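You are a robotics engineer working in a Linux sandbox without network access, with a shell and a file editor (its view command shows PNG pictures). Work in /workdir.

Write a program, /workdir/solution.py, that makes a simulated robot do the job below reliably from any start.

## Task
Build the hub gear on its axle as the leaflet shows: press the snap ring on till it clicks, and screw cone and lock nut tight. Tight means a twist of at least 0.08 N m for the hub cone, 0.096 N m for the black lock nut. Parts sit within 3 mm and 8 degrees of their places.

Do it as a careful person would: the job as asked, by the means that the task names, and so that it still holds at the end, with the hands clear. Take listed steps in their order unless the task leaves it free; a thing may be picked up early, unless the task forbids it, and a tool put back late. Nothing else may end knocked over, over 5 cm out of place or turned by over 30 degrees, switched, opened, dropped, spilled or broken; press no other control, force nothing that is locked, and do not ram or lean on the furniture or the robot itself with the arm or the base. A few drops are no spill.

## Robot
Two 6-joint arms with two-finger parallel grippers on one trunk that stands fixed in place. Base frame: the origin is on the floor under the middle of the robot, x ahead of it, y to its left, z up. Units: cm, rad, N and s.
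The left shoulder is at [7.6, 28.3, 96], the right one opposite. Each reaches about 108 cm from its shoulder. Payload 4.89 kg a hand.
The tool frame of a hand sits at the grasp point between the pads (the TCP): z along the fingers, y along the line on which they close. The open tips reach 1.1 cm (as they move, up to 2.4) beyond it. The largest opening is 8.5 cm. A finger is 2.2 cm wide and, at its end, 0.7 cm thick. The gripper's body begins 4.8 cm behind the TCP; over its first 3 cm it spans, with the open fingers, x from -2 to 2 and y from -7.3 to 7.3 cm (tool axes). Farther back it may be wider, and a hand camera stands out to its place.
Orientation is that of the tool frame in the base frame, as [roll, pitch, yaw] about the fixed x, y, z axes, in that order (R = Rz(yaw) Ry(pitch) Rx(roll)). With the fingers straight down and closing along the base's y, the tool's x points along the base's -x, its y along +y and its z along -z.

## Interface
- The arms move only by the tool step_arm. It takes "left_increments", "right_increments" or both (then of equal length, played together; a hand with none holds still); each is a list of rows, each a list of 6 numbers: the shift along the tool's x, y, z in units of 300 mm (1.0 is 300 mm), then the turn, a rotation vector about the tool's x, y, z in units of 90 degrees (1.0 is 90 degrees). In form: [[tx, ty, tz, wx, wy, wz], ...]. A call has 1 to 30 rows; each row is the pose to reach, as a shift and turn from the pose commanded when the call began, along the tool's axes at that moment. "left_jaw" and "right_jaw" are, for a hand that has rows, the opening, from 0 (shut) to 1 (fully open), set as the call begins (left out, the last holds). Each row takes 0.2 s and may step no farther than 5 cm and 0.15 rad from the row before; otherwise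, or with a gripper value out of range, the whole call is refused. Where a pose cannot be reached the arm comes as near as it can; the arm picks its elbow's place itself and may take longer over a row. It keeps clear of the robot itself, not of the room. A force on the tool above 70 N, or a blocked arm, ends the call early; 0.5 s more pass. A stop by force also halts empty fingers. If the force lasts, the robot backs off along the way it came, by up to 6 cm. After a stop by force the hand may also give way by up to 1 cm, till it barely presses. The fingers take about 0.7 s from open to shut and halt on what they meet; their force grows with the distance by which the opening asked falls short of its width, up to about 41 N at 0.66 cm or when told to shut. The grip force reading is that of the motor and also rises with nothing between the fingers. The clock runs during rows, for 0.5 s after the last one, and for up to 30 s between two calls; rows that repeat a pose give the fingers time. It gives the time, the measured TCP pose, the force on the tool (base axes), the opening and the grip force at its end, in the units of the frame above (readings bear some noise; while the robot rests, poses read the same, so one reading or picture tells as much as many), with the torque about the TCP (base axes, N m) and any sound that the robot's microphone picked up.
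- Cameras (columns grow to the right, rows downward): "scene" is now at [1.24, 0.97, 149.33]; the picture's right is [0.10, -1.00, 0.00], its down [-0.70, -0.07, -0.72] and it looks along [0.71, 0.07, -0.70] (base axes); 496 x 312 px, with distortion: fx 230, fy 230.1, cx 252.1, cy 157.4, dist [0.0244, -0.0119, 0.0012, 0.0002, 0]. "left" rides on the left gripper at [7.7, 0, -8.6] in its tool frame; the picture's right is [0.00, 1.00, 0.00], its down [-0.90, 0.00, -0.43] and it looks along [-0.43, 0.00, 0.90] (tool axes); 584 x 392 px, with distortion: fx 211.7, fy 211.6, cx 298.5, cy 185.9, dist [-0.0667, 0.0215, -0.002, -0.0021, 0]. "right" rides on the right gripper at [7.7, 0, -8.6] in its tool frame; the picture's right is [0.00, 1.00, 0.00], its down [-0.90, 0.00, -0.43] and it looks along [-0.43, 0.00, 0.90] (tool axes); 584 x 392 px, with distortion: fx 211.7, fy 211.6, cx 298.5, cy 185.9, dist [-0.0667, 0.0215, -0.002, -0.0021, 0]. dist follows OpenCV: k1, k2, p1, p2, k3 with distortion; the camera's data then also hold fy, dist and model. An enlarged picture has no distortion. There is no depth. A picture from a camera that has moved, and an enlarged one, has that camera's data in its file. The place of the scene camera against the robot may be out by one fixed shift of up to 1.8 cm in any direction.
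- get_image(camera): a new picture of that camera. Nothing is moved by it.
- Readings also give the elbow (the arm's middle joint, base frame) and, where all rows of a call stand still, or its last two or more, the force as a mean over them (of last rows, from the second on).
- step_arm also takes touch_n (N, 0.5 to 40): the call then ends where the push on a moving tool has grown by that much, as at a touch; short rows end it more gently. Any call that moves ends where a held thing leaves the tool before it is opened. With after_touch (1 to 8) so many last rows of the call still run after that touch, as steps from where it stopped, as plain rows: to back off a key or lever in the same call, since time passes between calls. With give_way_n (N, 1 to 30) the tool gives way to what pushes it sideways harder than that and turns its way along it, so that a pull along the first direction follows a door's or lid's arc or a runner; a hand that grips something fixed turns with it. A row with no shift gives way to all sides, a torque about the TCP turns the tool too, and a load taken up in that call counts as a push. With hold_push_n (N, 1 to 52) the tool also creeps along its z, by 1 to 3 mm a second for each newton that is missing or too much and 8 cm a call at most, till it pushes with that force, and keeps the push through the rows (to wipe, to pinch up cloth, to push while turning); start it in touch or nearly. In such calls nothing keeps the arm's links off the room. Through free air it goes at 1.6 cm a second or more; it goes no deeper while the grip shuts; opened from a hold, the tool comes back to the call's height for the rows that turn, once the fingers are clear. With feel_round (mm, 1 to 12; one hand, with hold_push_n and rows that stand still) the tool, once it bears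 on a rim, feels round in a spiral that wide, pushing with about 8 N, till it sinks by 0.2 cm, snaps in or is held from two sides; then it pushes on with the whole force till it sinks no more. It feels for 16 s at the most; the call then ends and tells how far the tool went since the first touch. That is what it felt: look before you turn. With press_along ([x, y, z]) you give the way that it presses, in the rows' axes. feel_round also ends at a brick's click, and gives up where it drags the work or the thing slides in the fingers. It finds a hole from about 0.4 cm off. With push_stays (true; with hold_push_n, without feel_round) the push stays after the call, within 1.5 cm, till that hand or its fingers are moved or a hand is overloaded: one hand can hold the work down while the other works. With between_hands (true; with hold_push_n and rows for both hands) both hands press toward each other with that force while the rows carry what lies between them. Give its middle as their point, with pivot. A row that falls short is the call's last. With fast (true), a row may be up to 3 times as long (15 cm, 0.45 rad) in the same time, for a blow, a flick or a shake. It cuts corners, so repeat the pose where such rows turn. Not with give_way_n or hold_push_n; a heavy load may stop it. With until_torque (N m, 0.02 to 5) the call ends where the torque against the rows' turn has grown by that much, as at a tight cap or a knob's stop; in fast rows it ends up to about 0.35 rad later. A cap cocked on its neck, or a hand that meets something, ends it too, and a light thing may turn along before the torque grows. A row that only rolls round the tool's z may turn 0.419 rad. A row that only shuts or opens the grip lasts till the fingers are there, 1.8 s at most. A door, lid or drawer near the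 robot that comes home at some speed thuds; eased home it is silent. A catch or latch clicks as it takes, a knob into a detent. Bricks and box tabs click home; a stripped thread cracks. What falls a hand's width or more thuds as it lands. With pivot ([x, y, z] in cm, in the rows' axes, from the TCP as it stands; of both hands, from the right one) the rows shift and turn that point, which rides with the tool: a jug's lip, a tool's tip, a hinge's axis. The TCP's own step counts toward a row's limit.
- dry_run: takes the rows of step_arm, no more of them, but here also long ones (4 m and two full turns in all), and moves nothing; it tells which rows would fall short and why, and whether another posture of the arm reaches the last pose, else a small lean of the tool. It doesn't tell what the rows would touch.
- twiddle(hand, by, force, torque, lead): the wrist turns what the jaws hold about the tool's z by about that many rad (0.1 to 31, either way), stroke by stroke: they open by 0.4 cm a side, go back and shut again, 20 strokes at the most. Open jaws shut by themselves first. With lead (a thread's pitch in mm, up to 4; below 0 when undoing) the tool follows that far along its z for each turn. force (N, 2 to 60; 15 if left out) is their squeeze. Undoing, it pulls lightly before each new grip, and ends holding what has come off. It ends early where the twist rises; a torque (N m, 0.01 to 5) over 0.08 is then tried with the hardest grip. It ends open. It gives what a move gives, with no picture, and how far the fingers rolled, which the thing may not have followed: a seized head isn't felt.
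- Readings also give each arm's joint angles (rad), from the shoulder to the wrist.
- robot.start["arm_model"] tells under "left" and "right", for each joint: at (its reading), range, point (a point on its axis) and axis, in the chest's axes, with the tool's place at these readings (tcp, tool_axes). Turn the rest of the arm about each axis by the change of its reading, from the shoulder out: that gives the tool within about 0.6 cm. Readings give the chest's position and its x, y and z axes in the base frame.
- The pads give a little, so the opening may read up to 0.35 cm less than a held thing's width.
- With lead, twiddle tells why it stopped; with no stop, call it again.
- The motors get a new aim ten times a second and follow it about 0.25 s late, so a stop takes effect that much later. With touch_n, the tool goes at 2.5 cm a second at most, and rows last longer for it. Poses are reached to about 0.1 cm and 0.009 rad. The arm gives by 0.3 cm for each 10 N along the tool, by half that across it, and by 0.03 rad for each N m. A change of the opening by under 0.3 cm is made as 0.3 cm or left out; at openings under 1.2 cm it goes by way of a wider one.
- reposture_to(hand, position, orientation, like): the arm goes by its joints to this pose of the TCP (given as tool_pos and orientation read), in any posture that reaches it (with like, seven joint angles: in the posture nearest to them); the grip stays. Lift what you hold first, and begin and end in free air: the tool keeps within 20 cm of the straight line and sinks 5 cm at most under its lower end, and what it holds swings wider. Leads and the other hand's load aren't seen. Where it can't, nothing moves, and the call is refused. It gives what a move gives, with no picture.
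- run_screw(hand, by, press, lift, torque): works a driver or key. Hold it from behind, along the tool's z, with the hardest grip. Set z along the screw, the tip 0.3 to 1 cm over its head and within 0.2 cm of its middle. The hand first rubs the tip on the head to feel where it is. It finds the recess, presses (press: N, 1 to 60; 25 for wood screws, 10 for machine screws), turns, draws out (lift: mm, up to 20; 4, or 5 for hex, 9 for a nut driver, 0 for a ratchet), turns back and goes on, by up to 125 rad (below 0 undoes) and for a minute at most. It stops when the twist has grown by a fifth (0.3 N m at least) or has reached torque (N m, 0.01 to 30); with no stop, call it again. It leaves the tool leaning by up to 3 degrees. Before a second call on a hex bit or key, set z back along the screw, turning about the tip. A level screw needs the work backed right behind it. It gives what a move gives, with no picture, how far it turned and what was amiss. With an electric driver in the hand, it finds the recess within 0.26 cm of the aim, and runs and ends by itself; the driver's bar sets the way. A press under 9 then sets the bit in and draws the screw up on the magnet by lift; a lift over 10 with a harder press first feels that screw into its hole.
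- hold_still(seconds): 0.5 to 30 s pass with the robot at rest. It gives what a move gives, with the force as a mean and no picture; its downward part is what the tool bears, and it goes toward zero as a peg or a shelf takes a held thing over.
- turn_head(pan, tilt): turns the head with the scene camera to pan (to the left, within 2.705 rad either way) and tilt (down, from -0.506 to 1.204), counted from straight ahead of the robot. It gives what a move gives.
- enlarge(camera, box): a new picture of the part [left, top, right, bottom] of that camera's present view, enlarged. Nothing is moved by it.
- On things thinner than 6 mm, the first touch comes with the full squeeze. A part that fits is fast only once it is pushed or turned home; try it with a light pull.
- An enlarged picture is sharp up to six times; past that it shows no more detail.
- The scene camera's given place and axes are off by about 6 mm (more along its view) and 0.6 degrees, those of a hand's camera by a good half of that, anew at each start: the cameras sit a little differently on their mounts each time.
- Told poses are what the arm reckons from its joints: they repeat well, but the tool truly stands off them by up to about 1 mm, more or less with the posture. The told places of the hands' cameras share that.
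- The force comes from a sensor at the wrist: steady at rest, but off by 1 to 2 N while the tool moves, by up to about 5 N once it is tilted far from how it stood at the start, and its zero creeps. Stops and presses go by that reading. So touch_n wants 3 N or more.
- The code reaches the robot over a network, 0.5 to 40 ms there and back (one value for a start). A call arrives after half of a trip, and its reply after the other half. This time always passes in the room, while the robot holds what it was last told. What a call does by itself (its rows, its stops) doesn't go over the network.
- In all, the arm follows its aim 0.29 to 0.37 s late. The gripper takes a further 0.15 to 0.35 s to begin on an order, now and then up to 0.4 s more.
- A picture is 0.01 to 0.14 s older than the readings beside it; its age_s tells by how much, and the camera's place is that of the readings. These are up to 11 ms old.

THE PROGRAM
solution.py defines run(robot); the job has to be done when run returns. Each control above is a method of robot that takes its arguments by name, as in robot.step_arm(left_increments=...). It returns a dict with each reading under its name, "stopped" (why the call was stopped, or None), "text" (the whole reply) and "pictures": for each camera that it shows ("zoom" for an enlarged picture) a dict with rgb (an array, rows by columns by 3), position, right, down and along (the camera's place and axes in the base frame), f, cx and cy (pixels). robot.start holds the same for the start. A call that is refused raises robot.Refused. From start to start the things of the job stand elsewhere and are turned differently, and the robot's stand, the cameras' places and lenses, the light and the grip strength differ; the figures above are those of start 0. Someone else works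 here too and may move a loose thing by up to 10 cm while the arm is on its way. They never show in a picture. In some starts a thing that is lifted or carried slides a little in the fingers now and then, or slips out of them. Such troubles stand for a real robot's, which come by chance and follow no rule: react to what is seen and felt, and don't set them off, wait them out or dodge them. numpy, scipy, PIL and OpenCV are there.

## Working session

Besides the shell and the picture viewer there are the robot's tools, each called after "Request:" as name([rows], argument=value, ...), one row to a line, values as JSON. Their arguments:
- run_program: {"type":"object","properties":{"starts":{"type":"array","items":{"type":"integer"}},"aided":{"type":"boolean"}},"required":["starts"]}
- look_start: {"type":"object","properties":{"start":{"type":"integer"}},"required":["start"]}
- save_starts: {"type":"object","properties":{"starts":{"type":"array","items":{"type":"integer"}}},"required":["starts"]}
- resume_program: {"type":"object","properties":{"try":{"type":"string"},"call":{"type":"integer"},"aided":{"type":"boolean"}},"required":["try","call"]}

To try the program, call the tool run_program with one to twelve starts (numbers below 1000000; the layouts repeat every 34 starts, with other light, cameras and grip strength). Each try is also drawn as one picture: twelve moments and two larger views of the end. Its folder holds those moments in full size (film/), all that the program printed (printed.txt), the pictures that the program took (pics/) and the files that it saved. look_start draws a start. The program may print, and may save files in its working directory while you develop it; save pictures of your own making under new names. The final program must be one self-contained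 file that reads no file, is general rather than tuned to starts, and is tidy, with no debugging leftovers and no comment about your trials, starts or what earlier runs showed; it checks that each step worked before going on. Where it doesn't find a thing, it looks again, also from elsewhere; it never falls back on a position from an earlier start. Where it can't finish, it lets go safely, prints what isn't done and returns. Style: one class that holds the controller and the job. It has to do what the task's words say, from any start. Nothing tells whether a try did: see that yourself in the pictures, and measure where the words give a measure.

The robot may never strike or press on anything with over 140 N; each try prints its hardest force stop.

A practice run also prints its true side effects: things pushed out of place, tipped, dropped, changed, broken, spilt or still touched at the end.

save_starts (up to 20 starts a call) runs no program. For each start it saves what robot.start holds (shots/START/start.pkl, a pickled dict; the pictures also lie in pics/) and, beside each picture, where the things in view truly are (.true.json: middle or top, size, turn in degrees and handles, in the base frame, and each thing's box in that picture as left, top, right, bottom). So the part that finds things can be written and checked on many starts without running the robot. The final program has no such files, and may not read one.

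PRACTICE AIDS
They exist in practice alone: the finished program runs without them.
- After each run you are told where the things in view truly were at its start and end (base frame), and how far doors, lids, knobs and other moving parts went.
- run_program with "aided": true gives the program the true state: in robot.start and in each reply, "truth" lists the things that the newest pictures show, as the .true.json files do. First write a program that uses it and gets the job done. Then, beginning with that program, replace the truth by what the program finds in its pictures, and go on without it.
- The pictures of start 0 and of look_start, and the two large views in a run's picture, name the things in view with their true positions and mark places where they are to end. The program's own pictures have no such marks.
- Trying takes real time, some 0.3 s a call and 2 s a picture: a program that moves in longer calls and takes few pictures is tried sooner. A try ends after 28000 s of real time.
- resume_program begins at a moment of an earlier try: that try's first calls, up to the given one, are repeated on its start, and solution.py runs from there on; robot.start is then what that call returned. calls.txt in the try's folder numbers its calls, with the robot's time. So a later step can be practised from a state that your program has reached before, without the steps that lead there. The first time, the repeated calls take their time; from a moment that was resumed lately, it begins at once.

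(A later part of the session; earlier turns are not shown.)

```bash
cd /workdir; cat src/d_vision.py src/e_hand.py
```

```text
# ---------------------------------------------------------------- pictures

def find_edges(rgb, blur=1.0):
    """Sub-pixel edge points of a picture and the angles of their normals."""
    image = cv2.GaussianBlur(np.sqrt(rgb.astype(np.float32) + 10), (0, 0), blur)
    gx, gy = (cv2.Scharr(image, cv2.CV_32F, *order) / 32 for order in ((1, 0), (0, 1)))
    xx, yy, xy = (gx * gx).sum(2), (gy * gy).sum(2), (gx * gy).sum(2)
    angle = 0.5 * np.arctan2(2 * xy, xx - yy)
    strength = np.sqrt(np.hypot(xx - yy, 2 * xy))
    v, u = np.indices(strength.shape, dtype=np.float32)
    du, dv = np.cos(angle), np.sin(angle)
    far_back, back, on, far_on = (
        cv2.remap(strength, u + k * du, v + k * dv, cv2.INTER_LINEAR, borderMode=cv2.BORDER_REPLICATE)
        for k in (-3, -1, 1, 3))
    grain = max(1.4 * np.percentile(strength, 30), 0.02)
    ridge = (strength > back) & (strength >= on) & (strength > 2.0 * grain + np.minimum(far_back, far_on))
    _, labels, stats, _ = cv2.connectedComponentsWithStats(ridge.astype(np.uint8))
    ridge &= (stats[labels, cv2.CC_STAT_AREA] >= 8) | (strength > 7 * grain)
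    step = 0.5 * (back - on)[ridge] / (back + on - 2 * strength)[ridge]
    return np.column_stack([u[ridge] + step * du[ridge], v[ridge] + step * dv[ridge]]), angle[ridge]


def make_view(picture, fix, offset):
    """A picture without distortion, with its edges and its camera's told and corrected pose."""
    rgb = np.ascontiguousarray(picture["rgb"], np.uint8)
    f, cx, cy = picture["f"], picture["cx"], picture["cy"]
    if picture.get("dist") is not None:
        lens = np.array([[f, 0, cx], [0, picture.get("fy", f), cy], [0, 0, 1]])
        ideal = np.array([[f, 0, cx], [0, f, cy], [0, 0, 1]])
        maps = cv2.initUndistortRectifyMap(lens, np.array(picture["dist"], float), None, ideal,
                                           rgb.shape[1::-1], cv2.CV_32FC1)
        rgb = cv2.remap(rgb, *maps, cv2.INTER_CUBIC, borderMode=cv2.BORDER_REPLICATE)
    told = shifted(told_camera(picture), offset)
    points, angles = find_edges(rgb)
    return Record(rgb=rgb, f=f, centre=np.array([cx, cy]) - 0.5, size=np.array(rgb.shape[1::-1]), told=told,
                  camera=told @ fix, points=points, angles=angles, blind=np.zeros(rgb.shape[:2], np.uint8),
                  screens=[], trees={}, maps={})


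def told_camera(picture):
    axes = np.column_stack([picture["right"], picture["down"], picture["along"]])
    return pose(picture["position"], Rotation.from_matrix(axes).as_rotvec())


def pixels(view, points):
    """Where points given in the camera's frame lie in the picture."""
    return view.f * points[..., :2] / np.maximum(points[..., 2:], 0.3) + view.centre


def project(view, points):
    return pixels(view, apply(inverse(view.camera), points))


def on_plane(view, uv, z):
    """The points at height z that lie at these pixels."""
    flat = (np.asarray(uv, float) - view.centre) / view.f
    rays = flat @ view.camera[:3, :2].T + view.camera[:3, 2]
    return view.camera[:3, 3] + rays * (z - view.camera[2, 3]) / np.minimum(rays[..., 2:], -1e-3)


def in_sight(view, uv):
    inside = ((uv > 3) & (uv < view.size - 4)).all(-1)
    u, v = np.clip(np.rint(uv), 0, view.size - 1).astype(int).T
    return inside & (view.blind[v, u] == 0)


def outline(view, form, relative):
    """The edges of a shape at a pose in the camera's frame: points, pixels and their normals' angles."""
    rows = seen_edges(form, inverse(relative)[:3, 3])
    points = apply(relative, rows[:, :3])
    uv = pixels(view, points)
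    keep = in_sight(view, uv)
    for other, T in view.screens:
        into = inverse(T) @ view.camera
        keep &= ~hidden(other.tubes, apply(into, points), into[:3, 3])
    rows, uv = rows[keep], uv[keep]
    along = pixels(view, apply(relative, rows[:, :3] + 0.01 * rows[:, 3:])) - uv
    return rows[:, :3], uv, np.arctan2(along[:, 0], -along[:, 1])


def nearest_edges(view, uv, angles, reach):
    """For each pixel the nearest edge point that runs the same way, and whether one lies within reach."""
    def keyed(where, angle):
        return np.column_stack([where, around(1.3 * reach, 2 * angle)])

    if not len(uv) or not len(view.points):
        return uv, np.zeros(len(uv), bool)
    if reach not in view.trees:
        view.trees[reach] = cKDTree(keyed(view.points, view.angles))
    distance, index = view.trees[reach].query(keyed(uv, angles), distance_upper_bound=reach)
    found = np.isfinite(distance)
    return view.points[np.where(found, index, 0)], found


def edge_maps(view, cell):
    """Per direction, a coarse picture of how near an edge of that direction is."""
    if cell not in view.maps:
        width, height = view.size // cell + 2
        u, v = np.clip(np.rint(view.points / cell), 0, None).astype(int).T
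        maps = []
        for k in range(12):
            mine = np.abs(wrap(view.angles - k * np.pi / 12, np.pi)) < 0.3
            free = np.ones((height, width), np.uint8)
            free[v[mine], u[mine]] = 0
            near = np.exp(-0.4 * np.minimum(cv2.distanceTransform(free, cv2.DIST_L2, 3), 9) ** 2)
            maps.append(near - 0.7 * cv2.blur(near, (13, 13)))
        view.maps[cell] = np.array(maps)
    return view.maps[cell]


def all_round(angles, counts):
    """The sum of counts for edges at these angles, lessened as they run one way: a straight line counts nothing."""
    return np.sqrt(np.abs(counts.sum(-1) ** 2 - np.abs(counts @ np.exp(2j * angles)) ** 2))


def slide(view, form, T, span, cell=2, count=1):
    """Slides a shape's outline up to span pixels over a picture; gives the best (score, pose) pairs."""
    _, uv, angles = outline(view, form, inverse(view.camera) @ T)
    if len(uv) < 10:
        return []
    chosen = np.linspace(0, len(uv) - 1, min(len(uv), 120)).astype(int)
    maps, n = edge_maps(view, cell), int(span / cell) + 1
    sums = np.zeros((12, 2 * n + 1, 2 * n + 1), np.float32)
    directions = np.rint(angles[chosen] * 12 / np.pi).astype(int) % 12
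    for (u, v), k in zip(np.rint(uv[chosen] / cell).astype(int).tolist(), directions.tolist()):
        patch = maps[k, max(v - n, 0):v + n + 1, max(u - n, 0):u + n + 1]
        top, left = max(n - v, 0), max(n - u, 0)
        sums[k, top:top + patch.shape[0], left:left + patch.shape[1]] += patch
    total = all_round(np.arange(12) * np.pi / 12, np.maximum(sums, 0).transpose(1, 2, 0))
    middle = apply(T, [0, 0, form.height / 2])
    found = []
    for _ in range(count):
        v, u = np.unravel_index(total.argmax(), total.shape)
        there = on_plane(view, project(view, middle) + cell * np.array([u - n, v - n]), middle[2])
        found.append((total[v, u] / len(chosen), shifted(T, there - middle)))
        total[max(v - 2, 0):v + 3, max(u - 2, 0):u + 3] = -np.inf
    return found


def fit(sightings, slack, reaches=(5, 5, 3, 3, 2, 2, 1.5, 1.5)):
    """Finds the numbers x that lay outlines on edges.

    sightings(x) lists (view, shape, pose in the camera's frame); slack is how far each x may well be from 0.
    """
    slack = np.asarray(slack, float)
    x, free = np.zeros(len(slack)), np.flatnonzero(slack)
    for reach in reaches:
        nudged = [sightings(x + 1e-4 * np.eye(len(x))[i]) for i in free]
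        normal, pull = np.diag(slack[free] ** -2.0), -x[free] / slack[free] ** 2
        for k, (view, form, relative) in enumerate(sightings(x)):
            points, uv, angles = outline(view, form, relative)
            edge, found = nearest_edges(view, uv, angles, reach)
            points, uv, across = points[found], uv[found], around(1, angles[found])
            miss = ((edge[found] - uv) * across).sum(1)
            slope = np.column_stack([((pixels(view, apply(other[k][2], points)) - uv) * across).sum(1) / 1e-4
                                     for other in nudged])
            weight = 0.3 / (1 + (miss / (0.35 * reach)) ** 2) / reach
            normal += slope.T @ (slope * weight[:, None])
            pull += slope.T @ (miss * weight)
        x[free] += np.linalg.solve(normal, pull)
    return x


def match(sightings):
    """The share of the outlines that lies on edges."""
    matched = whole = 0.0
    for view, form, relative in sightings:
        _, uv, angles = outline(view, form, relative)
        matched += all_round(angles, nearest_edges(view, uv, angles, 1.5)[1])
        whole += all_round(angles, np.ones(len(angles)))
    return matched / max(whole, 20)


def ranked(found):
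    return sorted(found, key=lambda pair: -pair[0])


def best(found):
    return ranked(found)[0]


def nudge(T, x, height=0.0):
    """A pose shifted by x[:3] and turned by x[3:] about the point at this height on its own z."""
    middle = apply(T, [0, 0, height])
    return pose(middle + x[:3], x[3:6]) @ shifted(T, -middle)


def settle(views, form, T, slack, **options):
    """Refines a part's pose in some views; gives (match, pose)."""
    def sightings(x):
        return [(view, form, inverse(view.camera) @ nudge(T, x, form.height / 2)) for view in views]

    x = fit(sightings, slack, **options)
    return match(sightings(x)), nudge(T, x, form.height / 2)


def kept_in_range(view, form, T, guess):
    """One view tells the distance of a small part poorly: moves its pose along the ray toward the guess."""
    middle = apply(T, UP * form.height / 2)
    ray = unit(middle - view.camera[:3, 3])
    weights, trust = ray / np.square([0.08, 0.08, 0.12]), (form.radius / (0.14 + 3 * form.wire)) ** 2
    return shifted(T, ray * (weights @ (apply(guess, UP * form.height / 2) - middle)) / (weights @ ray + trust))


def locate(views, form, guess, slack, span=0.4):
    """Finds a shape within span of a guessed pose; gives (match, pose)."""
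    scale = views[0].f / apply(inverse(views[0].camera), guess[:3, 3])[2]
    cell = int(np.clip(scale / 22, 2, 5))
    starts = [guess] + [T for _, T in slide(views[0], form, guess, span * scale, cell, count=2)]
    reaches = (2.5 * cell, 2.5 * cell, 1.5 * cell, 1.5 * cell, cell, cell, 2, 1.5)
    return best(settle(views, form, T, slack, reaches=reaches) for T in starts)


# ---------------------------------------------------------------- the hand and its surroundings

PAD = 1.1
OPEN = 8.5
SMALL_LEANS = np.radians([0, 2, 4, 7, 10, 14, 19, 25])
CORNERS = np.array([[x, y, z] for x in (-1, 1) for y in (-1, 1) for z in (-1, 1)], float)


def other(hand):
    return HANDS[1 - HANDS.index(hand)]


def tip_reach(opening):
    """How far the fingertips stand beyond the TCP."""
    return np.sqrt(5.75 ** 2 - (opening / 2 - 0.57) ** 2) - 3.32


def facing(heading, lean=0.0):
    """The hand pointing down, its fingers leaning toward heading; at heading 0 the camera is on the -x side."""
    return pose(turn=[0, 0, heading]) @ pose(turn=[0, np.pi - lean, 0])


def block(x0, x1, y0, y1, z0, z1):
    return pose([(x0 + x1) / 2, (y0 + y1) / 2, (z0 + z1) / 2]), np.abs([x1 - x0, y1 - y0, z1 - z0]) / 2


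def finger_blocks(opening):
    """The fingers and their links as boxes (pose, half sizes) in the tool frame."""
    y, tip = opening / 2, tip_reach(opening)
    blocks = []
    for s in (-1, 1):
        root, end = np.array([0, s * 1.32, -7.76]), np.array([0, s * (y + 0.75), tip - 4.45])
        link = pose((root + end) / 2, [np.arctan2(root[1] - end[1], end[2] - root[2]), 0, 0])
        blocks += [block(-PAD, PAD, s * y, s * (y + 0.75), tip - 3.75, tip),
                   block(-0.8, 0.8, s * (y + 0.7), s * (y + 1.4), tip - 3.75, tip - 1.2),
                   block(-1.4, 1.4, s * (y + 0.2), s * (y + 2.2), tip - 5.2, tip - 3.7),
                   block(-1.4, 1.4, s * (y + 1.5), s * (y + 3.2), tip - 8.0, tip - 4.4),
                   block(-1.4, 1.4, s * 2.5, s * max(y + 3.3, 5.2), -10.0, tip - 7.5),
                   (link, np.array([1.95, 0.6, 3.4]))]
    return blocks + [block(-2.0, 2.0, -3.8, 3.8, -8.5, -6.2), block(-2.0, 2.0, -1.5, 1.5, -6.2, -4.8)]


HAND_BLOCKS = [block(-3.8, 3.8, -4.0, 4.0, -30.0, -8.3), block(-5.9, -3.0, -2.6, 2.6, -12.5, -7.7),
               block(6.1, 9.9, -2.6, 2.6, -12.0, -7.6), block(3.5, 6.5, -1.5, 1.5, -13.0, -9.7)]


def packed(blocks):
    """Boxes as arrays for quick distance checks."""
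    return Record(into=np.array([inverse(T) for T, _ in blocks]), half=np.array([half for _, half in blocks]),
                  corners=np.vstack([apply(T, CORNERS * half) for T, half in blocks]))


def gap_to(boxes, points):
    """The smallest distance between boxes and points; below 0 where they overlap."""
    if not len(points):
        return np.inf
    beyond = np.abs(boxes.into[:, :3, :3] @ points.T + boxes.into[:, :3, 3:]) - boxes.half[..., None]
    return beyond.max(1).min()


def within(points, area, margin=0.0):
    x, y = points[..., 0], points[..., 1]
    return (x > area[0] - margin) & (x < area[1] + margin) & (y > area[2] - margin) & (y < area[3] + margin)


def ground(points, margin=0.0):
    """The height of bench, board or the stand's foot under points, in the board's frame."""
    raised = within(points, BOARD_AREA, margin) | within(points, OTHER_BOARD_AREA, margin)
    return np.where(raised, FOOT_HEIGHT * within(points, FOOT_AREA, margin), -BOARD_THICKNESS)


def grid(x0, x1, y0, y1, step):
    x, y = np.meshgrid(np.linspace(x0, x1, int((x1 - x0) / step) + 2), np.linspace(y0, y1, int((y1 - y0) / step) + 2))
    return np.column_stack([x.ravel(), y.ravel()])


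def easel_points(y0, y1):
    """Points on a leaning leaflet and the two sides of its prop."""
    x, z = grid(9, 26, -1, 25, 1.5).T
    sides = [np.column_stack([x, np.full(len(x), y), z])[x > 8.8 + 0.55 * z] for y in (y0, y1)]
    return np.vstack([on_leaflet(grid(0, 31.5, y0, y1, 1.2)) - [0.2, 0, 0], *sides])


PEG_POINTS = hull_points([tube(0, p.peg[0], 0, p.peg[1], p.home[:2, 3]) for p in PARTS])
FOOT_POINTS = np.vstack([level(grid(*FOOT_AREA, 0.7), z) for z in np.linspace(0, FOOT_HEIGHT, 3)])
CLAMP_POINTS = hull_points([tube(0, 1.5, 2.2, 3.5), tube(0, 1.1, 3.5, 4.2), tube(0, 0.8, 2.2, 3.5, (2, 0))])
LEAFLET_POINTS = easel_points(-21.6, 21.6)
OTHER_LEAFLET_POINTS = easel_points(-66.0, -36.5)
OTHER_KIT_POINTS = np.vstack([level(grid(-12, 6, -60, -39.5, 1.5), z) for z in (0, 2.5)])


def cover(mask, view, points):
    """Marks in a mask what a convex thing with these points covers of a view."""
    uv = np.clip(project(view, points), -2e4, 2e4)
    cv2.fillConvexPoly(mask, cv2.convexHull(uv.astype(np.int32)), 1)


def blind_fingers(view, tool, opening):
    """Marks where the hand's own fingers cover a picture."""
    view.blind[:] = 0
    view.hand = tool, opening
    for T, half in finger_blocks(opening):
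        cover(view.blind, view, apply(tool @ T, CORNERS * (half + 0.04)))


# ---------------------------------------------------------------- finding loose parts

CELL = 0.15
CELLS = np.dstack(np.meshgrid(np.arange(BENCH_AREA[0] - 3, BENCH_AREA[1], CELL),
                              np.arange(BENCH_AREA[2], BENCH_AREA[3] + 3, CELL), indexing="ij"))


def unlike_wood(views, board, known):
    """A map over CELLS: 1 where the tint is not that of board or bench, 0 where it is, nan where nothing shows.

    known lists the points of things that are left out."""
    floor = ground(CELLS)
    points = apply(board, np.dstack([CELLS, floor + 0.5]))
    total, weight = np.zeros(floor.shape), np.zeros(floor.shape)
    for view in views:
        mask = view.blind.copy()
        for thing in known:
            cover(mask, view, thing)
        u, v = np.moveaxis(project(view, points).astype(np.float32), 2, 0)
        seen = cv2.remap(1 - cv2.dilate(mask, np.ones((9, 9), np.uint8)), u, v, cv2.INTER_NEAREST) > 0
        seen &= within(CELLS, BENCH_AREA, -0.3)
        logs = np.log(cv2.GaussianBlur(view.rgb.astype(np.float32), (0, 0), 2) + 4)
        tint = cv2.remap(logs - logs.mean(2, keepdims=True), u, v, cv2.INTER_LINEAR)
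        kinds = [seen & (floor == height) for height in np.unique(floor)]
        woods = [np.median(tint[kind], axis=0) for kind in kinds if kind.sum() > 300]
        if woods:
            odd = np.min([np.linalg.norm(tint[seen] - wood, axis=1) for wood in woods], axis=0)
            steep = unit(view.camera[:3, 3] - points[seen])[:, 2] ** 8
            total[seen] += steep * np.clip(odd / 0.08 - 0.6, 0, 1)
            weight[seen] += steep
    return total / np.where(weight > 0, weight, np.nan)


def spots_in(chart, radius, count):
    """Where on such a map a thing of this radius may lie, the likeliest first."""
    def mean_within(inner, outer):
        n = int(outer / CELL)
        distance = CELL * np.hypot(*np.mgrid[-n:n + 1, -n:n + 1])
        kernel = ((distance >= inner) & (distance <= outer)).astype(float)
        shown = cv2.filter2D(np.isfinite(chart).astype(float), -1, kernel)
        return cv2.filter2D(np.nan_to_num(chart), -1, kernel) / np.maximum(shown, 0.7 * kernel.sum())

    score, spots = mean_within(0.4 * radius, radius + 0.1) - 0.6 * mean_within(radius + 0.4, radius + 1.2), []
    while len(spots) < count and score.max() > 0.12:
        spots.append(CELLS[np.unravel_index(score.argmax(), score.shape)])
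        score[np.linalg.norm(CELLS - spots[-1], axis=2) < 1.6 * radius + 0.4] = 0
    return spots


def set_down(form, T):
    """A pose in the board's frame, raised or lowered till the part rests on board or bench."""
    points = apply(T, form.hull)
    return shifted(T, UP * (ground(points, -0.15) - points[:, 2]).max())


def attitudes(form):
    """Ways in which a part may be turned, coarsely."""
    spins = {1: 4, 4: 5, 6: 3}.get(form.fold, 1)
    for tilt, count in ((0, 1), (18, 8), (38, 12), (62, 12), (90, 16), (120, 12), (150, 8), (180, 1)):
        for x, y in around(np.radians(tilt), np.arange(count) * 2 * np.pi / count):
            for k in range(spins):
                yield pose(turn=[x, y, 0]) @ pose([0, 0, -form.height / 2], UP * 2 * np.pi * k / spins / max(form.fold, 1))


def recognise(views, board, form, spot, span=1.3):
    """Tries a shape in all attitudes at a spot on the board; gives (match, pose)."""
    def worth(found):
        shown = sum(len(outline(view, form, inverse(view.camera) @ found[1])[0]) for view in views)
        return (found[0] - 0.02 * lean_of(found[1])) * shown ** 0.35

    point = apply(board, [*spot, ground(spot) + 0.6])
    rim = point + level(around(form.radius, np.arange(12) * np.pi / 6), 0)
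    shares = [(in_sight(view, project(view, rim)).mean() * unit(view.camera[:3, 3] - point)[2], view) for view in views]
    views = [view for share, view in ranked(shares)[:4] if share > 0.4]
    if not views:
        return 0.0, pose(point)
    eye = views[0].camera[:3, 3]
    scale = views[0].f / apply(inverse(views[0].camera), point)[2]
    cell, hits = int(np.clip(scale / 12, 2, 6)), []
    for turn in attitudes(form):
        for score, T in slide(views[0], form, board @ set_down(form, shifted(turn, [*spot, 0])), span * scale, cell):
            ray = eye - apply(T, UP * form.height / 2)
            rise = (board @ set_down(form, inverse(board) @ T) - T)[2, 3]
            hits.append((score - 0.02 * lean_of(T), shifted(T, ray * rise / ray[2])))
    slack = [1, 1, 0.4, 0.3, 0.3, 0.3]
    starts = ranked(hits)[:5] + ranked(hit for hit in hits if lean_of(hit[1]) < 0.8)[:4] + hits[:1]
    fits = [settle(views, form, settle(views[:1], form, T, slack, reaches=(3 * cell, 2 * cell, cell))[1], slack,
                   reaches=(5 * cell, 4 * cell, *WIDE)) for _, T in starts]
    if form.wire:
        middle = apply(inverse(board) @ max(fits, key=worth)[1], UP * form.height / 2)
        for (x, y), spin in product(around(np.pi / 2, np.arange(12) * np.pi / 12), np.arange(5) * 0.4 * np.pi):
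            T = pose([*middle[:2], ground(middle) + form.radius], [x, y, 0]) @ pose(-UP * form.height / 2, UP * spin)
            fits.append(settle(views, form, board @ T, slack, reaches=WIDE))
    score, T = max(fits, key=worth)
    standing = best(settle(views, form, board @ set_down(form, inverse(board) @ upright(start)), [1, 1, 0.1, 0, 0, 0.3],
                           reaches=(4 * cell, *WIDE)) for start in (T, hits[0][1]))
    return standing if form.wire and abs(T[2, 2]) > 0.9 else max((standing, (score - 0.04, T)), key=worth)


# ---------------------------------------------------------------- grips

def fitting_grips(part):
    """Ways to hold a part across its y so that it can go on the axle: (cost, width, the tool in the part's frame)."""
    fingers = packed(finger_blocks(part.width + 0.2))
    heights = [z for z in part.low + np.array([0, 0.12, 0.25, 0.5]) if z <= max(part.low, part.shoulder - 0.3)]
    for lean in np.radians([0, 5, -5, 10, -10, 16, -16, 23, -23, 30, -30, 37, -37, 45, -45, -55]):
        corner = np.sign(lean) * PAD
        usual = corner * min(abs(lean) / 0.7, 0.7)
        offsets = ((0, usual), (0.3, usual - 0.35), (0.5, usual + 0.35), (3, -0.3 * corner))
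        for (extra, offset), z in product(offsets, heights + [0.02] * (part.low < 0)):
            grip = pose(UP * z) @ facing(0, lean) @ pose([-offset, 0, -tip_reach(part.width)])
            if abs(offset) < 0.85 and gap_to(fingers, apply(inverse(grip), part.form.hull)) > 0.02:
                yield extra + 3 * abs(lean) + 12 * max(lean - 0.15, 0) + 3 * (z - part.low), part.width, grip


def rough_grips(part):
    """Ways to hold a part from any side, only to set it down elsewhere."""
    _, radius, z0, z1 = max(part.form.tubes, key=lambda ring: ring[1])[:4]
    for extra, width, z in ((0, part.width, (max(part.low, 0) + part.shoulder) / 2), (1.5, 2 * radius, (z0 + z1) / 2)):
        fingers = packed(finger_blocks(width + 0.2))
        for lean, offset, depth in product(np.radians(np.arange(-180, 180, 15)), (0, 0.75, -0.75), (0.45, 0.2)):
            grip = pose(UP * z) @ facing(0, lean) @ pose([-offset, 0, depth - tip_reach(width)])
            if gap_to(fingers, apply(inverse(grip), part.form.hull)) > 0.02:
                yield extra + 2 * abs(lean) + abs(offset) - 3 * depth, width, grip


def all_turns(part, grips):
    """These grips in all their turns about the bore, the best first."""
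    turns = [pose(turn=UP * angle) for angle in np.linspace(0, 2 * np.pi, part.flats or 24, endpoint=False)]
    return [(cost, width, turn @ grip) for cost, width, grip in sorted(grips, key=lambda way: way[0]) for turn in turns]
```

```bash
cd /workdir; cat src/f_motion.py src/g_sight.py
```

```text
# ---------------------------------------------------------------- the robot and the job

class HubBuilder:
    """Controls both arms and builds the hub. A step that did not work raises RuntimeError."""

    def __init__(self, robot):
        self.robot = robot
        self.reading = dict(robot.start)
        self.arm = {hand: self.arm_sizes(robot.start["arm_model"][hand]) for hand in HANDS}
        self.fix = {camera: np.eye(4) for camera in (*HANDS, "scene")}
        self.offset = {camera: np.zeros(3) for camera in (*HANDS, "scene")}
        self.mount = {hand: inverse(self.tool(hand)) @ told_camera(robot.start["pictures"][hand]) for hand in HANDS}
        self.aim = {hand: self.tool(hand) for hand in HANDS}
        self.aim_weight = dict.fromkeys(HANDS, 1)
        self.board = self.stand = self.leaflet = None
        self.where = {}
        self.built = []
        self.held = dict.fromkeys(HANDS)
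        self.parked = set()
        self.sounds = ""

    # ------------------------------------------------------------ arms

    def arm_sizes(self, model):
        points, axis = np.array(model["point"]), np.array(model["axis"][1])
        upper, lower = (np.linalg.norm(np.cross(points[b] - points[a], axis)) for a, b in ((1, 3), (3, 4)))
        wrist = abs((points[6] - points[5]) @ model["axis"][5])
        tool_z = np.array(model["tool_axes"])[2]
        length = (np.array(model["tcp"]) - points[5]) @ tool_z
        return Record(base=points[0] + self.reading["chest position"], span=upper + lower, wrist=wrist,
                      side=(points[5] - points[0]) @ axis, tool=length, roll=model["range"][6][1])

    def posture(self, hand, T):
        """The reach that an arm has to spare at a pose, the roll of its last joint and its two wrist points."""
        arm, z = self.arm[hand], T[:3, 2]
        outer = T[:3, 3] - arm.tool * z - arm.base
        heading = np.arctan2(outer[1], outer[0]) - np.arcsin(arm.side / max(np.hypot(*outer[:2]), 20))
        s, c = np.sin(heading), np.cos(heading)
        link = unit([-z[2] * c, -z[2] * s, z[0] * c + z[1] * s])
        inner = outer - arm.wrist * link
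        return Record(spare=arm.span - np.hypot(inner[0] * c + inner[1] * s, inner[2]),
                      roll=np.arctan2(link @ T[:3, 1], -link @ T[:3, 0]), outward=np.array([c, s, 0]),
                      wrists=arm.base + np.array([outer, inner]))

    def spare(self, hand, *poses):
        """The least reach to spare at these poses; below 0 if one cannot be taken."""
        postures = [self.posture(hand, T) for T in poses]
        return min(p.spare if abs(p.roll) < self.arm[hand].roll - 0.12 else -1.0 for p in postures)

    def tool(self, hand):
        return pose(self.reading[f"{hand}_tool_pos"] + self.offset[hand],
                    Rotation.from_euler("xyz", self.reading[f"{hand}_orientation"]).as_rotvec())

    def opening(self, hand):
        return float(np.clip(self.reading[f"{hand}_gripper_width"], 0, OPEN))

    def force(self, hand):
        return np.array(self.reading[f"{hand}_contact_force"], float)

    def order(self, control, **arguments):
        try:
            reply = getattr(self.robot, control)(**arguments)
        except self.robot.Refused as refusal:
            raise RuntimeError(f"the robot refused a move: {refusal}") from refusal
        self.reading.update(reply)
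        self.sounds += reply.get("heard", "")
        return reply

    def follow(self, hand, poses, jaw=None, **options):
        """Leads a hand through poses, one a row; gives the last reply."""
        self.parked.discard(hand)
        if jaw is not None:
            options[f"{hand}_jaw"] = float(np.clip(jaw / OPEN, 0, 1))
        for first in range(0, len(poses), 30):
            rows = [self.aim[hand], *poses[first:first + 30]]
            steps = [inverse(rows[0]) @ T for T in rows[1:]]
            options[f"{hand}_increments"] = [np.r_[T[:3, 3] / 30, turn_of(T) / (np.pi / 2)].tolist() for T in steps]
            reply = self.order("step_arm", **options)
            self.track_aim(hand, rows, reply["stopped"], {"hold_push_n", "give_way_n"} & set(options))
            if reply["stopped"]:
                break
        return reply

    def track_aim(self, hand, rows, stopped, yielded):
        """Keeps track of the commanded pose, from which the next rows count. Each move ends a little off it."""
        tool, aim = self.tool(hand), rows[-1]
        if stopped:
            self.aim[other(hand)], self.aim_weight[other(hand)] = self.tool(other(hand)), 0
        if stopped and "row's line" in stopped and not yielded:
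            between = [blend(a, b, share) for a, b in zip(rows, rows[1:]) for share in np.linspace(0, 1, 20)]
            aim = min(between, key=lambda T: apart(T, tool))
        elif stopped or yielded or apart(aim, tool) > 0.3 + 0.04 * np.linalg.norm(self.force(hand)):
            aim, self.aim_weight[hand] = tool, 1
        elif apart(rows[0], aim) > 0.5 and np.linalg.norm(self.force(hand)) < 2.5:
            self.aim_weight[hand] = min(self.aim_weight[hand] + 1, 15, 1 + 100 / apart(rows[0], aim))
            aim = blend(aim, tool, 1 / self.aim_weight[hand])
        self.aim[hand] = aim

    def line(self, hand, start, goal, step=3.0):
        """Poses from start to goal that end gently, keep within reach and roll the way the last joint can."""
        rolls = [self.posture(hand, T).roll for T in (start, goal)]
        swing = np.cross(start[:3, 2], goal[:3, 2])
        swing = unit(swing) * np.arctan2(np.linalg.norm(swing), start[:3, 2] @ goal[:3, 2])
        shift = goal[:3, 3] - start[:3, 3]
        turning = np.linalg.norm(swing) + abs(rolls[1] - rolls[0]) + np.linalg.norm(shift[:2]) / 60
        count = int(1.25 * max(np.linalg.norm(shift) / step, turning / 0.13)) + 2
        speeds = np.minimum(1, np.minimum(np.arange(1, count + 1) / 2, np.arange(count, 0, -1) / 3))
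        poses = []
        for share in np.cumsum(speeds)[:-1] / speeds.sum():
            T = placed(pose(turn=swing * share) @ start, start[:3, 3] + shift * share)
            here = self.posture(hand, T)
            T = shifted(T, here.outward * min(here.spare - 0.3, 0))
            poses.append(T @ pose(turn=[0, 0, rolls[0] + (rolls[1] - rolls[0]) * share - here.roll]))
        return poses + [goal]

    def move(self, hand, goal, step=3.0, **options):
        return self.follow(hand, self.line(hand, self.aim[hand], goal, step), **options)

    def set_jaw(self, hand, opening):
        self.follow(hand, [self.aim[hand]], jaw=opening)

    def things(self, without=None):
        """The points of each thing whose place is known."""
        return [apply(self.stand, CLAMP_POINTS), apply(self.stand, AXLE.hull),
                apply(self.board @ self.leaflet, LEAFLET_POINTS), apply(self.board, OTHER_LEAFLET_POINTS),
                apply(self.board, OTHER_KIT_POINTS),
                *(apply(T, PART[name].form.hull) for name, T in self.where.items() if name != without)]

    def obstacles(self, without=None, near=None):
        """Points on all that a hand must keep clear of, everywhere or while it works near a pose."""
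        points = np.vstack([apply(self.board, PEG_POINTS), apply(self.stand, FOOT_POINTS), *self.things(without)])
        return points if near is None else points[np.hypot(*(points - near[:3, 3])[:, :2].T) < 30]

    def hand_boxes(self, *openings, load=None):
        blocks = [b for opening in openings for b in finger_blocks(opening)] + HAND_BLOCKS
        if load:
            radius, height = load.part.form.radius, load.part.form.height
            blocks.append((load.pose @ pose([0, 0, height / 2]), np.array([radius, radius, height / 2])))
        return packed(blocks)

    def clearance(self, T, boxes, points):
        """How far the hand at a pose is from the points and from board and bench."""
        near = apply(inverse(T), points)
        near = near[((near > boxes.corners.min(0) - 3) & (near < boxes.corners.max(0) + 3)).all(1)]
        corners = apply(inverse(self.board) @ T, boxes.corners)
        return min(gap_to(boxes, near), (corners[:, 2] - ground(corners, 0.1)).min())

    def is_free(self, hand, poses, boxes, points, margin):
        for T in poses:
            wrists = self.posture(hand, T).wrists
            if (self.clearance(T, boxes, points) < margin
                    or np.linalg.norm(points[:, None] - wrists, axis=2).min() < 7.0):
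                return False
        return True

    def travel(self, hand, goal, jaw=None):
        """Brings a hand to a pose through free air, by the lowest way that is clear."""
        self.park(other(hand))
        poses = self.route(hand, goal, jaw or self.opening(hand))
        reply = self.follow(hand, poses, jaw=jaw)
        if "held thing" in (reply["stopped"] or ""):
            raise RuntimeError("it slipped out of the fingers")
        if reply["stopped"] or np.linalg.norm(self.tool(hand)[:3, 3] - goal[:3, 3]) > 1.0:
            raise RuntimeError(f"the {hand} hand did not get where it was sent")

    def route(self, hand, goal, opening):
        """Rows to a goal that keep their distance from all things, also while the fingers move."""
        start, points, load = self.aim[hand], self.obstacles(), self.held[hand]
        early = self.hand_boxes(*np.linspace(self.opening(hand), opening, 4), load=load)
        late = self.hand_boxes(opening, load=load)
        ends = [(T, self.clearance(T, boxes, points) - 0.1) for T, boxes in ((start, early), (goal, late))]
        routes = [[]]
        for height, line in ((0, None), (6, None), (10, None), (10, -3), (14, -3), (18, None), (19, -3), (23, -8)):
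            a, b = (self.drawn_back(hand, T, max(height + self.board[2, 3], start[2, 3], goal[2, 3]), line)
                    for T in (start, goal))
            turning = [self.drawn_back(hand, placed(T, at[:3, 3]), at[2, 3]) for T, at in ((a, b), (b, a))]
            routes += [[b], [a], [a, b], *([a, T, b] for T in turning)]
        for margin, growth in ((1.5, 0.3), (0.6, 0.1)):
            for route in routes:
                stops = [start, *route, goal]
                poses = [T for a, b in zip(stops, stops[1:]) if apart(a, b) > 0.01 for T in self.line(hand, a, b)]
                if all(self.is_free(hand, [T], early if k < 9 else late, points,
                                    min(margin, *(gap + growth * np.linalg.norm((T - E)[:3, 3]) for E, gap in ends)))
                       for k, T in enumerate(poses)):
                    return poses + [goal]
        raise RuntimeError(f"there is no free way for the {hand} hand")

    def drawn_back(self, hand, T, height, line=None):
        """A pose raised to a height, brought before a line on the board and into the arm's reach."""
        T = shifted(T, UP * (height - T[2, 3]))
        if line is not None:
            T = shifted(T, self.board[:3, 0] * min(line - apply(inverse(self.board), T[:3, 3])[0], 0))
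        here = self.posture(hand, T)
        return shifted(T, here.outward * min(here.spare - 1.0, 0))

    def park(self, hand):
        """Takes a hand up and out to its own side."""
        if hand in self.parked:
            return
        start, side = self.aim[hand], np.sign(self.arm[hand].base[1])
        goal = placed(facing(0), self.arm[hand].base + [46, 6 * side, 10])
        stops = [start, self.drawn_back(hand, start, max(start[2, 3], goal[2, 3] - 9)), goal]
        self.follow(hand, [T for a, b in zip(stops, stops[1:]) for T in self.line(hand, a, b, 4.0)])
        self.parked.add(hand)

    # ------------------------------------------------------------ looking

    def camera_pose(self, hand, T):
        return T @ self.mount[hand] @ self.fix[hand]

    def enlarged(self, camera, where, point, radius):
        """An enlarged view, by a camera at that pose, of what lies within radius of a point."""
        lens = self.robot.start["pictures"][camera]
        size = np.array(lens["rgb"].shape[1::-1], float)
        x, y, depth = apply(inverse(where), point)
        flat = np.array([x, y]) / depth
        half = size / 2 * np.clip(2 * lens["f"] * radius * (1 + 0.6 * flat @ flat) / depth / size[1], 1 / 6, 1)
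        middle = lens["f"] * flat * (1 + lens["dist"][0] * min(flat @ flat, 1)) + [lens["cx"], lens["cy"]]
        middle = np.clip(middle, half, size - half)
        box = np.rint([*(middle - half), *(middle + half)]).astype(int).tolist()
        picture = self.order("enlarge", camera=camera, box=box)["pictures"]["zoom"]
        return make_view(picture, self.fix[camera], self.offset[camera])

    def look(self, hand, point, radius):
        view = self.enlarged(hand, self.camera_pose(hand, self.tool(hand)), point, radius)
        blind_fingers(view, self.tool(hand), self.opening(hand))
        return view

    def find_board(self):
        """Finds the board and its leaflet roughly, with the head's camera."""
        for pan in (self.reading["head pan, tilt"][0], 0.0, 0.35, -0.35):
            self.order("turn_head", pan=pan, tilt=0.7)
            picture = self.order("get_image", camera="scene")["pictures"]["scene"]
            view = make_view(picture, self.fix["scene"], self.offset["scene"])
            hits = [hit for x, y in grid(55, 111, -56, 56, 14.1) for yaw in np.radians(np.arange(-33, 34, 3))
                    for hit in slide(view, BOARD, pose([x, y, BENCH_HEIGHT + BOARD_THICKNESS], UP * yaw), 20)]
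            slack = [5, 5, 0, 0, 0, 0.1]
            board = best(settle([view], BOARD, T, slack, reaches=WIDE) for _, T in ranked(hits)[:12])[1]
            view = self.enlarged("scene", view.camera, apply(board, [6, 0, 8]), 30)
            score, self.board = settle([view], BOARD, board, slack, reaches=WIDE)
            leaflet = best(settle([view], LEAFLET, self.board @ pose([0, y, 0]), [2, 5, 0.5, 0, 0, 0.05], reaches=WIDE)
                           for y in range(-12, 13))[1]
            self.note("board", view, BOARD, self.board, score, (inverse(self.board) @ leaflet)[:3, 3])
            if score > 0.35:
                self.stand = self.board
                self.leaflet = inverse(self.board) @ leaflet
                self.leaflet[:3, 3] = min(self.leaflet[0, 3], 0), self.leaflet[1, 3], 0
                return
        raise RuntimeError("the board with the kit is not in sight")

    def close_in(self, hand):
        """Corrects the board's pose by the parts on their pegs, seen from well above."""
        side = np.sign(self.arm[hand].base[1])
        for x, distance in ((-6, 34), (-9, 38), (-3, 31)):
            point = apply(self.board, [x, 19 * side, 0])
            self.view_from(hand, point, UP - 0.25 * self.board[:3, 0], distance, yaw_of(self.board))
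            view = self.look(hand, point, 13)
            score, board = 0, self.board
            for span in (7, 2):
                score, board = best(locate([view], PEGGED, pose(point, UP * yaw) @ shifted(board, -point),
                                           [2, 2, 1, 0, 0, 0.05], span) for yaw in np.linspace(-0.06, 0.06, 7))
            self.note("close", view, PEGGED, board, score, (inverse(self.board) @ board)[:3, 3])
            if score > 0.4:
                self.board = self.stand = board
                return
        raise RuntimeError("the parts are not on their pegs")

    def map_bench(self):
        """Finds the board and sets both hand cameras by it; gives their views."""
        for hand in HANDS:
            self.park(hand)
        self.find_board()
        self.close_in("right")
        views = self.survey("right")
        self.board = self.stand = self.calibrate("right", views)
        more = self.survey("left")
        self.offset["left"] = (self.board - self.calibrate("left", more))[:3, 3]
        self.aim["left"] = shifted(self.aim["left"], self.offset["left"])
        for view in more:
            view.camera = shifted(view.camera, self.offset["left"])
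        return views + more

    def view_from(self, hand, point, toward, distance, heading=None, lean=None):
        """Moves an empty hand so that its camera sees a point from about that direction and distance."""
        points, boxes, now = self.obstacles(), self.hand_boxes(OPEN, 3.0), self.tool(hand)
        roll = self.posture(hand, now).roll
        inward = unit((self.arm[hand].base - point) * [1, 1, 0])
        choices = []
        for turn in np.radians(np.arange(-180, 180, 20)):
            for tilt in (-0.4, -0.2, 0, 0.2, 0.4, 0.6):
                T = facing(turn, -tilt)
                camera = self.camera_pose(hand, T)
                for farther, aslant in ((0, 0), (4, 0), (0, 0.25), (9, 0), (4, 0.25), (4, 0.5), (9, 0.5), (14, 0.3)):
                    direction = unit(unit(toward) + aslant * inward)
                    x, y, depth = -direction @ camera[:3, :3]
                    if abs(x) > 0.5 * depth or not -0.6 * depth < y < (0.3 * depth - 0.8 * abs(x)):
                        continue
                    goal = shifted(T, point + direction * (distance + farther) - camera[:3, 3])
                    wish = (abs(self.posture(hand, goal).roll - roll) if heading is None
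                            else 6 * abs(wrap(turn - heading)))
                    wish += abs(tilt) if lean is None else 8 * abs(tilt + lean)
                    choices.append((wish + 0.3 * farther + 8 * aslant + abs(x), len(choices), goal))
        for _, _, goal in sorted(choices):
            if (self.spare(hand, goal) > 0.8 and goal[2, 3] > self.board[2, 3] + 6
                    and self.is_free(hand, [goal], boxes, points, 2.5)):
                return self.travel(hand, goal, jaw=OPEN)
        raise RuntimeError(f"the {hand} camera cannot get a view")

    def survey(self, hand):
        """Views of a hand's half of the board, some with the hand turned and leaning."""
        side, views, mounts = np.sign(self.arm[hand].base[1]), [], []
        spots = [(x, y * side, 0, None) for k, y in enumerate((30, 18, 6)) for x in (-11.5, -1.5, 8.5)[::(-1) ** k]]
        spots += [(x, y * side, heading * side, lean) for x, y, heading, lean in (
            (-7, 12, -0.5, 0.3), (-8, 20, -1.5, 0), (-7, 14, 0, -0.4), (-8, 22, 1.2, 0.2), (-7, 13, 1.8, 0), (-7, 18, 2.6, -0.4))]
        for x, y, heading, lean in spots:
            point = apply(self.board, [x, y, 0])
            camera = self.camera_pose(hand, facing(heading, lean or 0))
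            try:
                if lean is None:
                    self.view_from(hand, point, UP, 24, yaw_of(self.board))
                else:
                    self.view_from(hand, point, 0.15 * camera[:3, 1] - camera[:3, 2], 17, heading, lean)
            except RuntimeError:
                continue
            views.append(self.look(hand, point, 7))
            mounts.append(inverse(self.tool(hand)) @ views[-1].told)
        if views:
            mean = np.mean(mounts, axis=0)
            self.mount[hand] = pose(mean[:3, 3], turn_of(mean))
        return views

    def calibrate(self, hand, views):
        """Finds how a hand's camera sits on its mount, from the parts on their pegs; gives the board's pose."""
        seen = []
        for view in views:
            for p in LANDMARKS:
                top = UP * p.form.height
                if in_sight(view, project(view, apply(self.board @ p.home, [top])))[0]:
                    score, T = locate([view], p.form, self.board @ p.home, [0.3, 0.3, 0.5, 0, 0, 0], 1.5)
                    if score > 0.45:
                        seen.append((view, apply(p.home, top), project(view, apply(T, top))))
        if len(seen) < 10:
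            raise RuntimeError(f"the {hand} camera does not show the parts on their pegs")

        def board(x):
            return nudge(self.board, [*x[6:9], 0, 0, x[9]])

        def misses(x):
            rows = [pixels(view, apply(inverse(view.told @ pose(x[:3], x[3:6])) @ board(x), point)) - uv
                    for view, point, uv in seen]
            return np.r_[np.ravel(rows), x[:3] / 1.2, x[3:6] / 0.016,
                         (board(x)[2, 3] - BENCH_HEIGHT - BOARD_THICKNESS) / 0.15]

        result = least_squares(misses, np.zeros(10), loss="soft_l1")
        x = result.x
        self.log("calibrated", hand, x, len(seen), result.fun.std(), np.abs(result.fun).max())
        self.fix[hand] = pose(x[:3], x[3:6])
        for view in views:
            view.camera = view.told @ self.fix[hand]
            blind_fingers(view, *view.hand)
        return board(x)


    # ------------------------------------------------------------ finding parts

    def nearest_hand(self, point):
        return min(HANDS, key=lambda hand: np.linalg.norm(point - self.arm[hand].base) + 5 * (hand in self.parked))

    def take_stock(self, views):
        """Notes where the parts lie; those that have left their pegs are told apart, the large ones first."""
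        self.where = {p.name: self.board @ p.home for p in LANDMARKS}
        for names in (LOOSE[:4], LOOSE[4:]):
            chart = unlike_wood(views, self.board, self.things())
            options = [[recognise(views, self.board, form, spot) for spot in spots_in(chart, form.radius, 5)]
                       + [(0.2, None)] for form in (PART[name].form for name in names)]
            choices = [choice for choice in product(*options)
                       if all(np.linalg.norm((a - b)[:2, 3]) > 1.7
                              for a, b in combinations([T for _, T in choice if T is not None], 2))]
            choice = max(choices, key=lambda pairs: sum(score for score, _ in pairs))
            self.where.update({name: T for name, (_, T) in zip(names, choice) if T is not None})
            for name, (score, T) in zip(names, choice): self.log("stock", name, score, T is not None and ((inverse(self.board) @ T)[:3, 3], np.degrees(lean_of(T))))

    def views_of(self, spots, directions, distance, radius):
        """Views of spots on the board from directions, both in its frame, as far as the arms can get them."""
        views = []
        for spot, direction in product(spots, directions):
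            point = apply(self.board, [*spot, ground(spot) + 0.6])
            hand = self.nearest_hand(point)
            try:
                self.view_from(hand, point, self.board[:3, :3] @ direction, distance)
            except RuntimeError:
                continue
            views.append(self.look(hand, point, radius))
        return views

    def likely_spots(self, part, last):
        """Where to look for a part: where it was last seen, then round there, then all over the bench."""
        centre = apply(inverse(self.board) @ last, UP * part.form.height / 2)[:2]
        yield centre
        for spots in (centre + grid(-9, 9, -7, 7, 15), grid(-11, 9, -33, 29, 13)):
            spots = sorted(np.clip(spots, [-12, -36], [11, 30]), key=lambda spot: spot[1])
            views = self.views_of(spots, [UP], 27, 9)
            found = spots_in(unlike_wood(views, self.board, self.things()), part.form.radius, 6)
            for score, spot in ranked((recognise(views, self.board, part.form, spot)[0], spot) for spot in found)[:3]:
                self.log("candidate", spot, score)
                if score > 0.18:
                    yield spot

    def find(self, part):
        """Looks closely at a part that lies on the bench, and searches for it if it is not where it was."""
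        for spot in self.likely_spots(part, self.where.pop(part.name, self.board @ part.home)):
            directions = [[0.2, 0, 1], [-0.35, 0.5, 1], [-0.35, -0.5, 1]]
            views = self.views_of([spot], directions, 17, part.form.radius + 1.4)
            for view in views:
                view.screens = [(PART[name].form, T) for name, T in self.where.items()
                                if np.linalg.norm((inverse(self.board) @ T)[:2, 3] - spot) < 6]
            score, T = recognise(views, self.board, part.form, spot)
            for view in views: self.note("find " + part.name, view, part.form, T, score, (inverse(self.board) @ T)[:3, 3], np.degrees(lean_of(T)))
            if score > 0.35 - part.form.wire:
                self.where[part.name] = T
                return
        raise RuntimeError(f"the {part.name} is not to be found")
```

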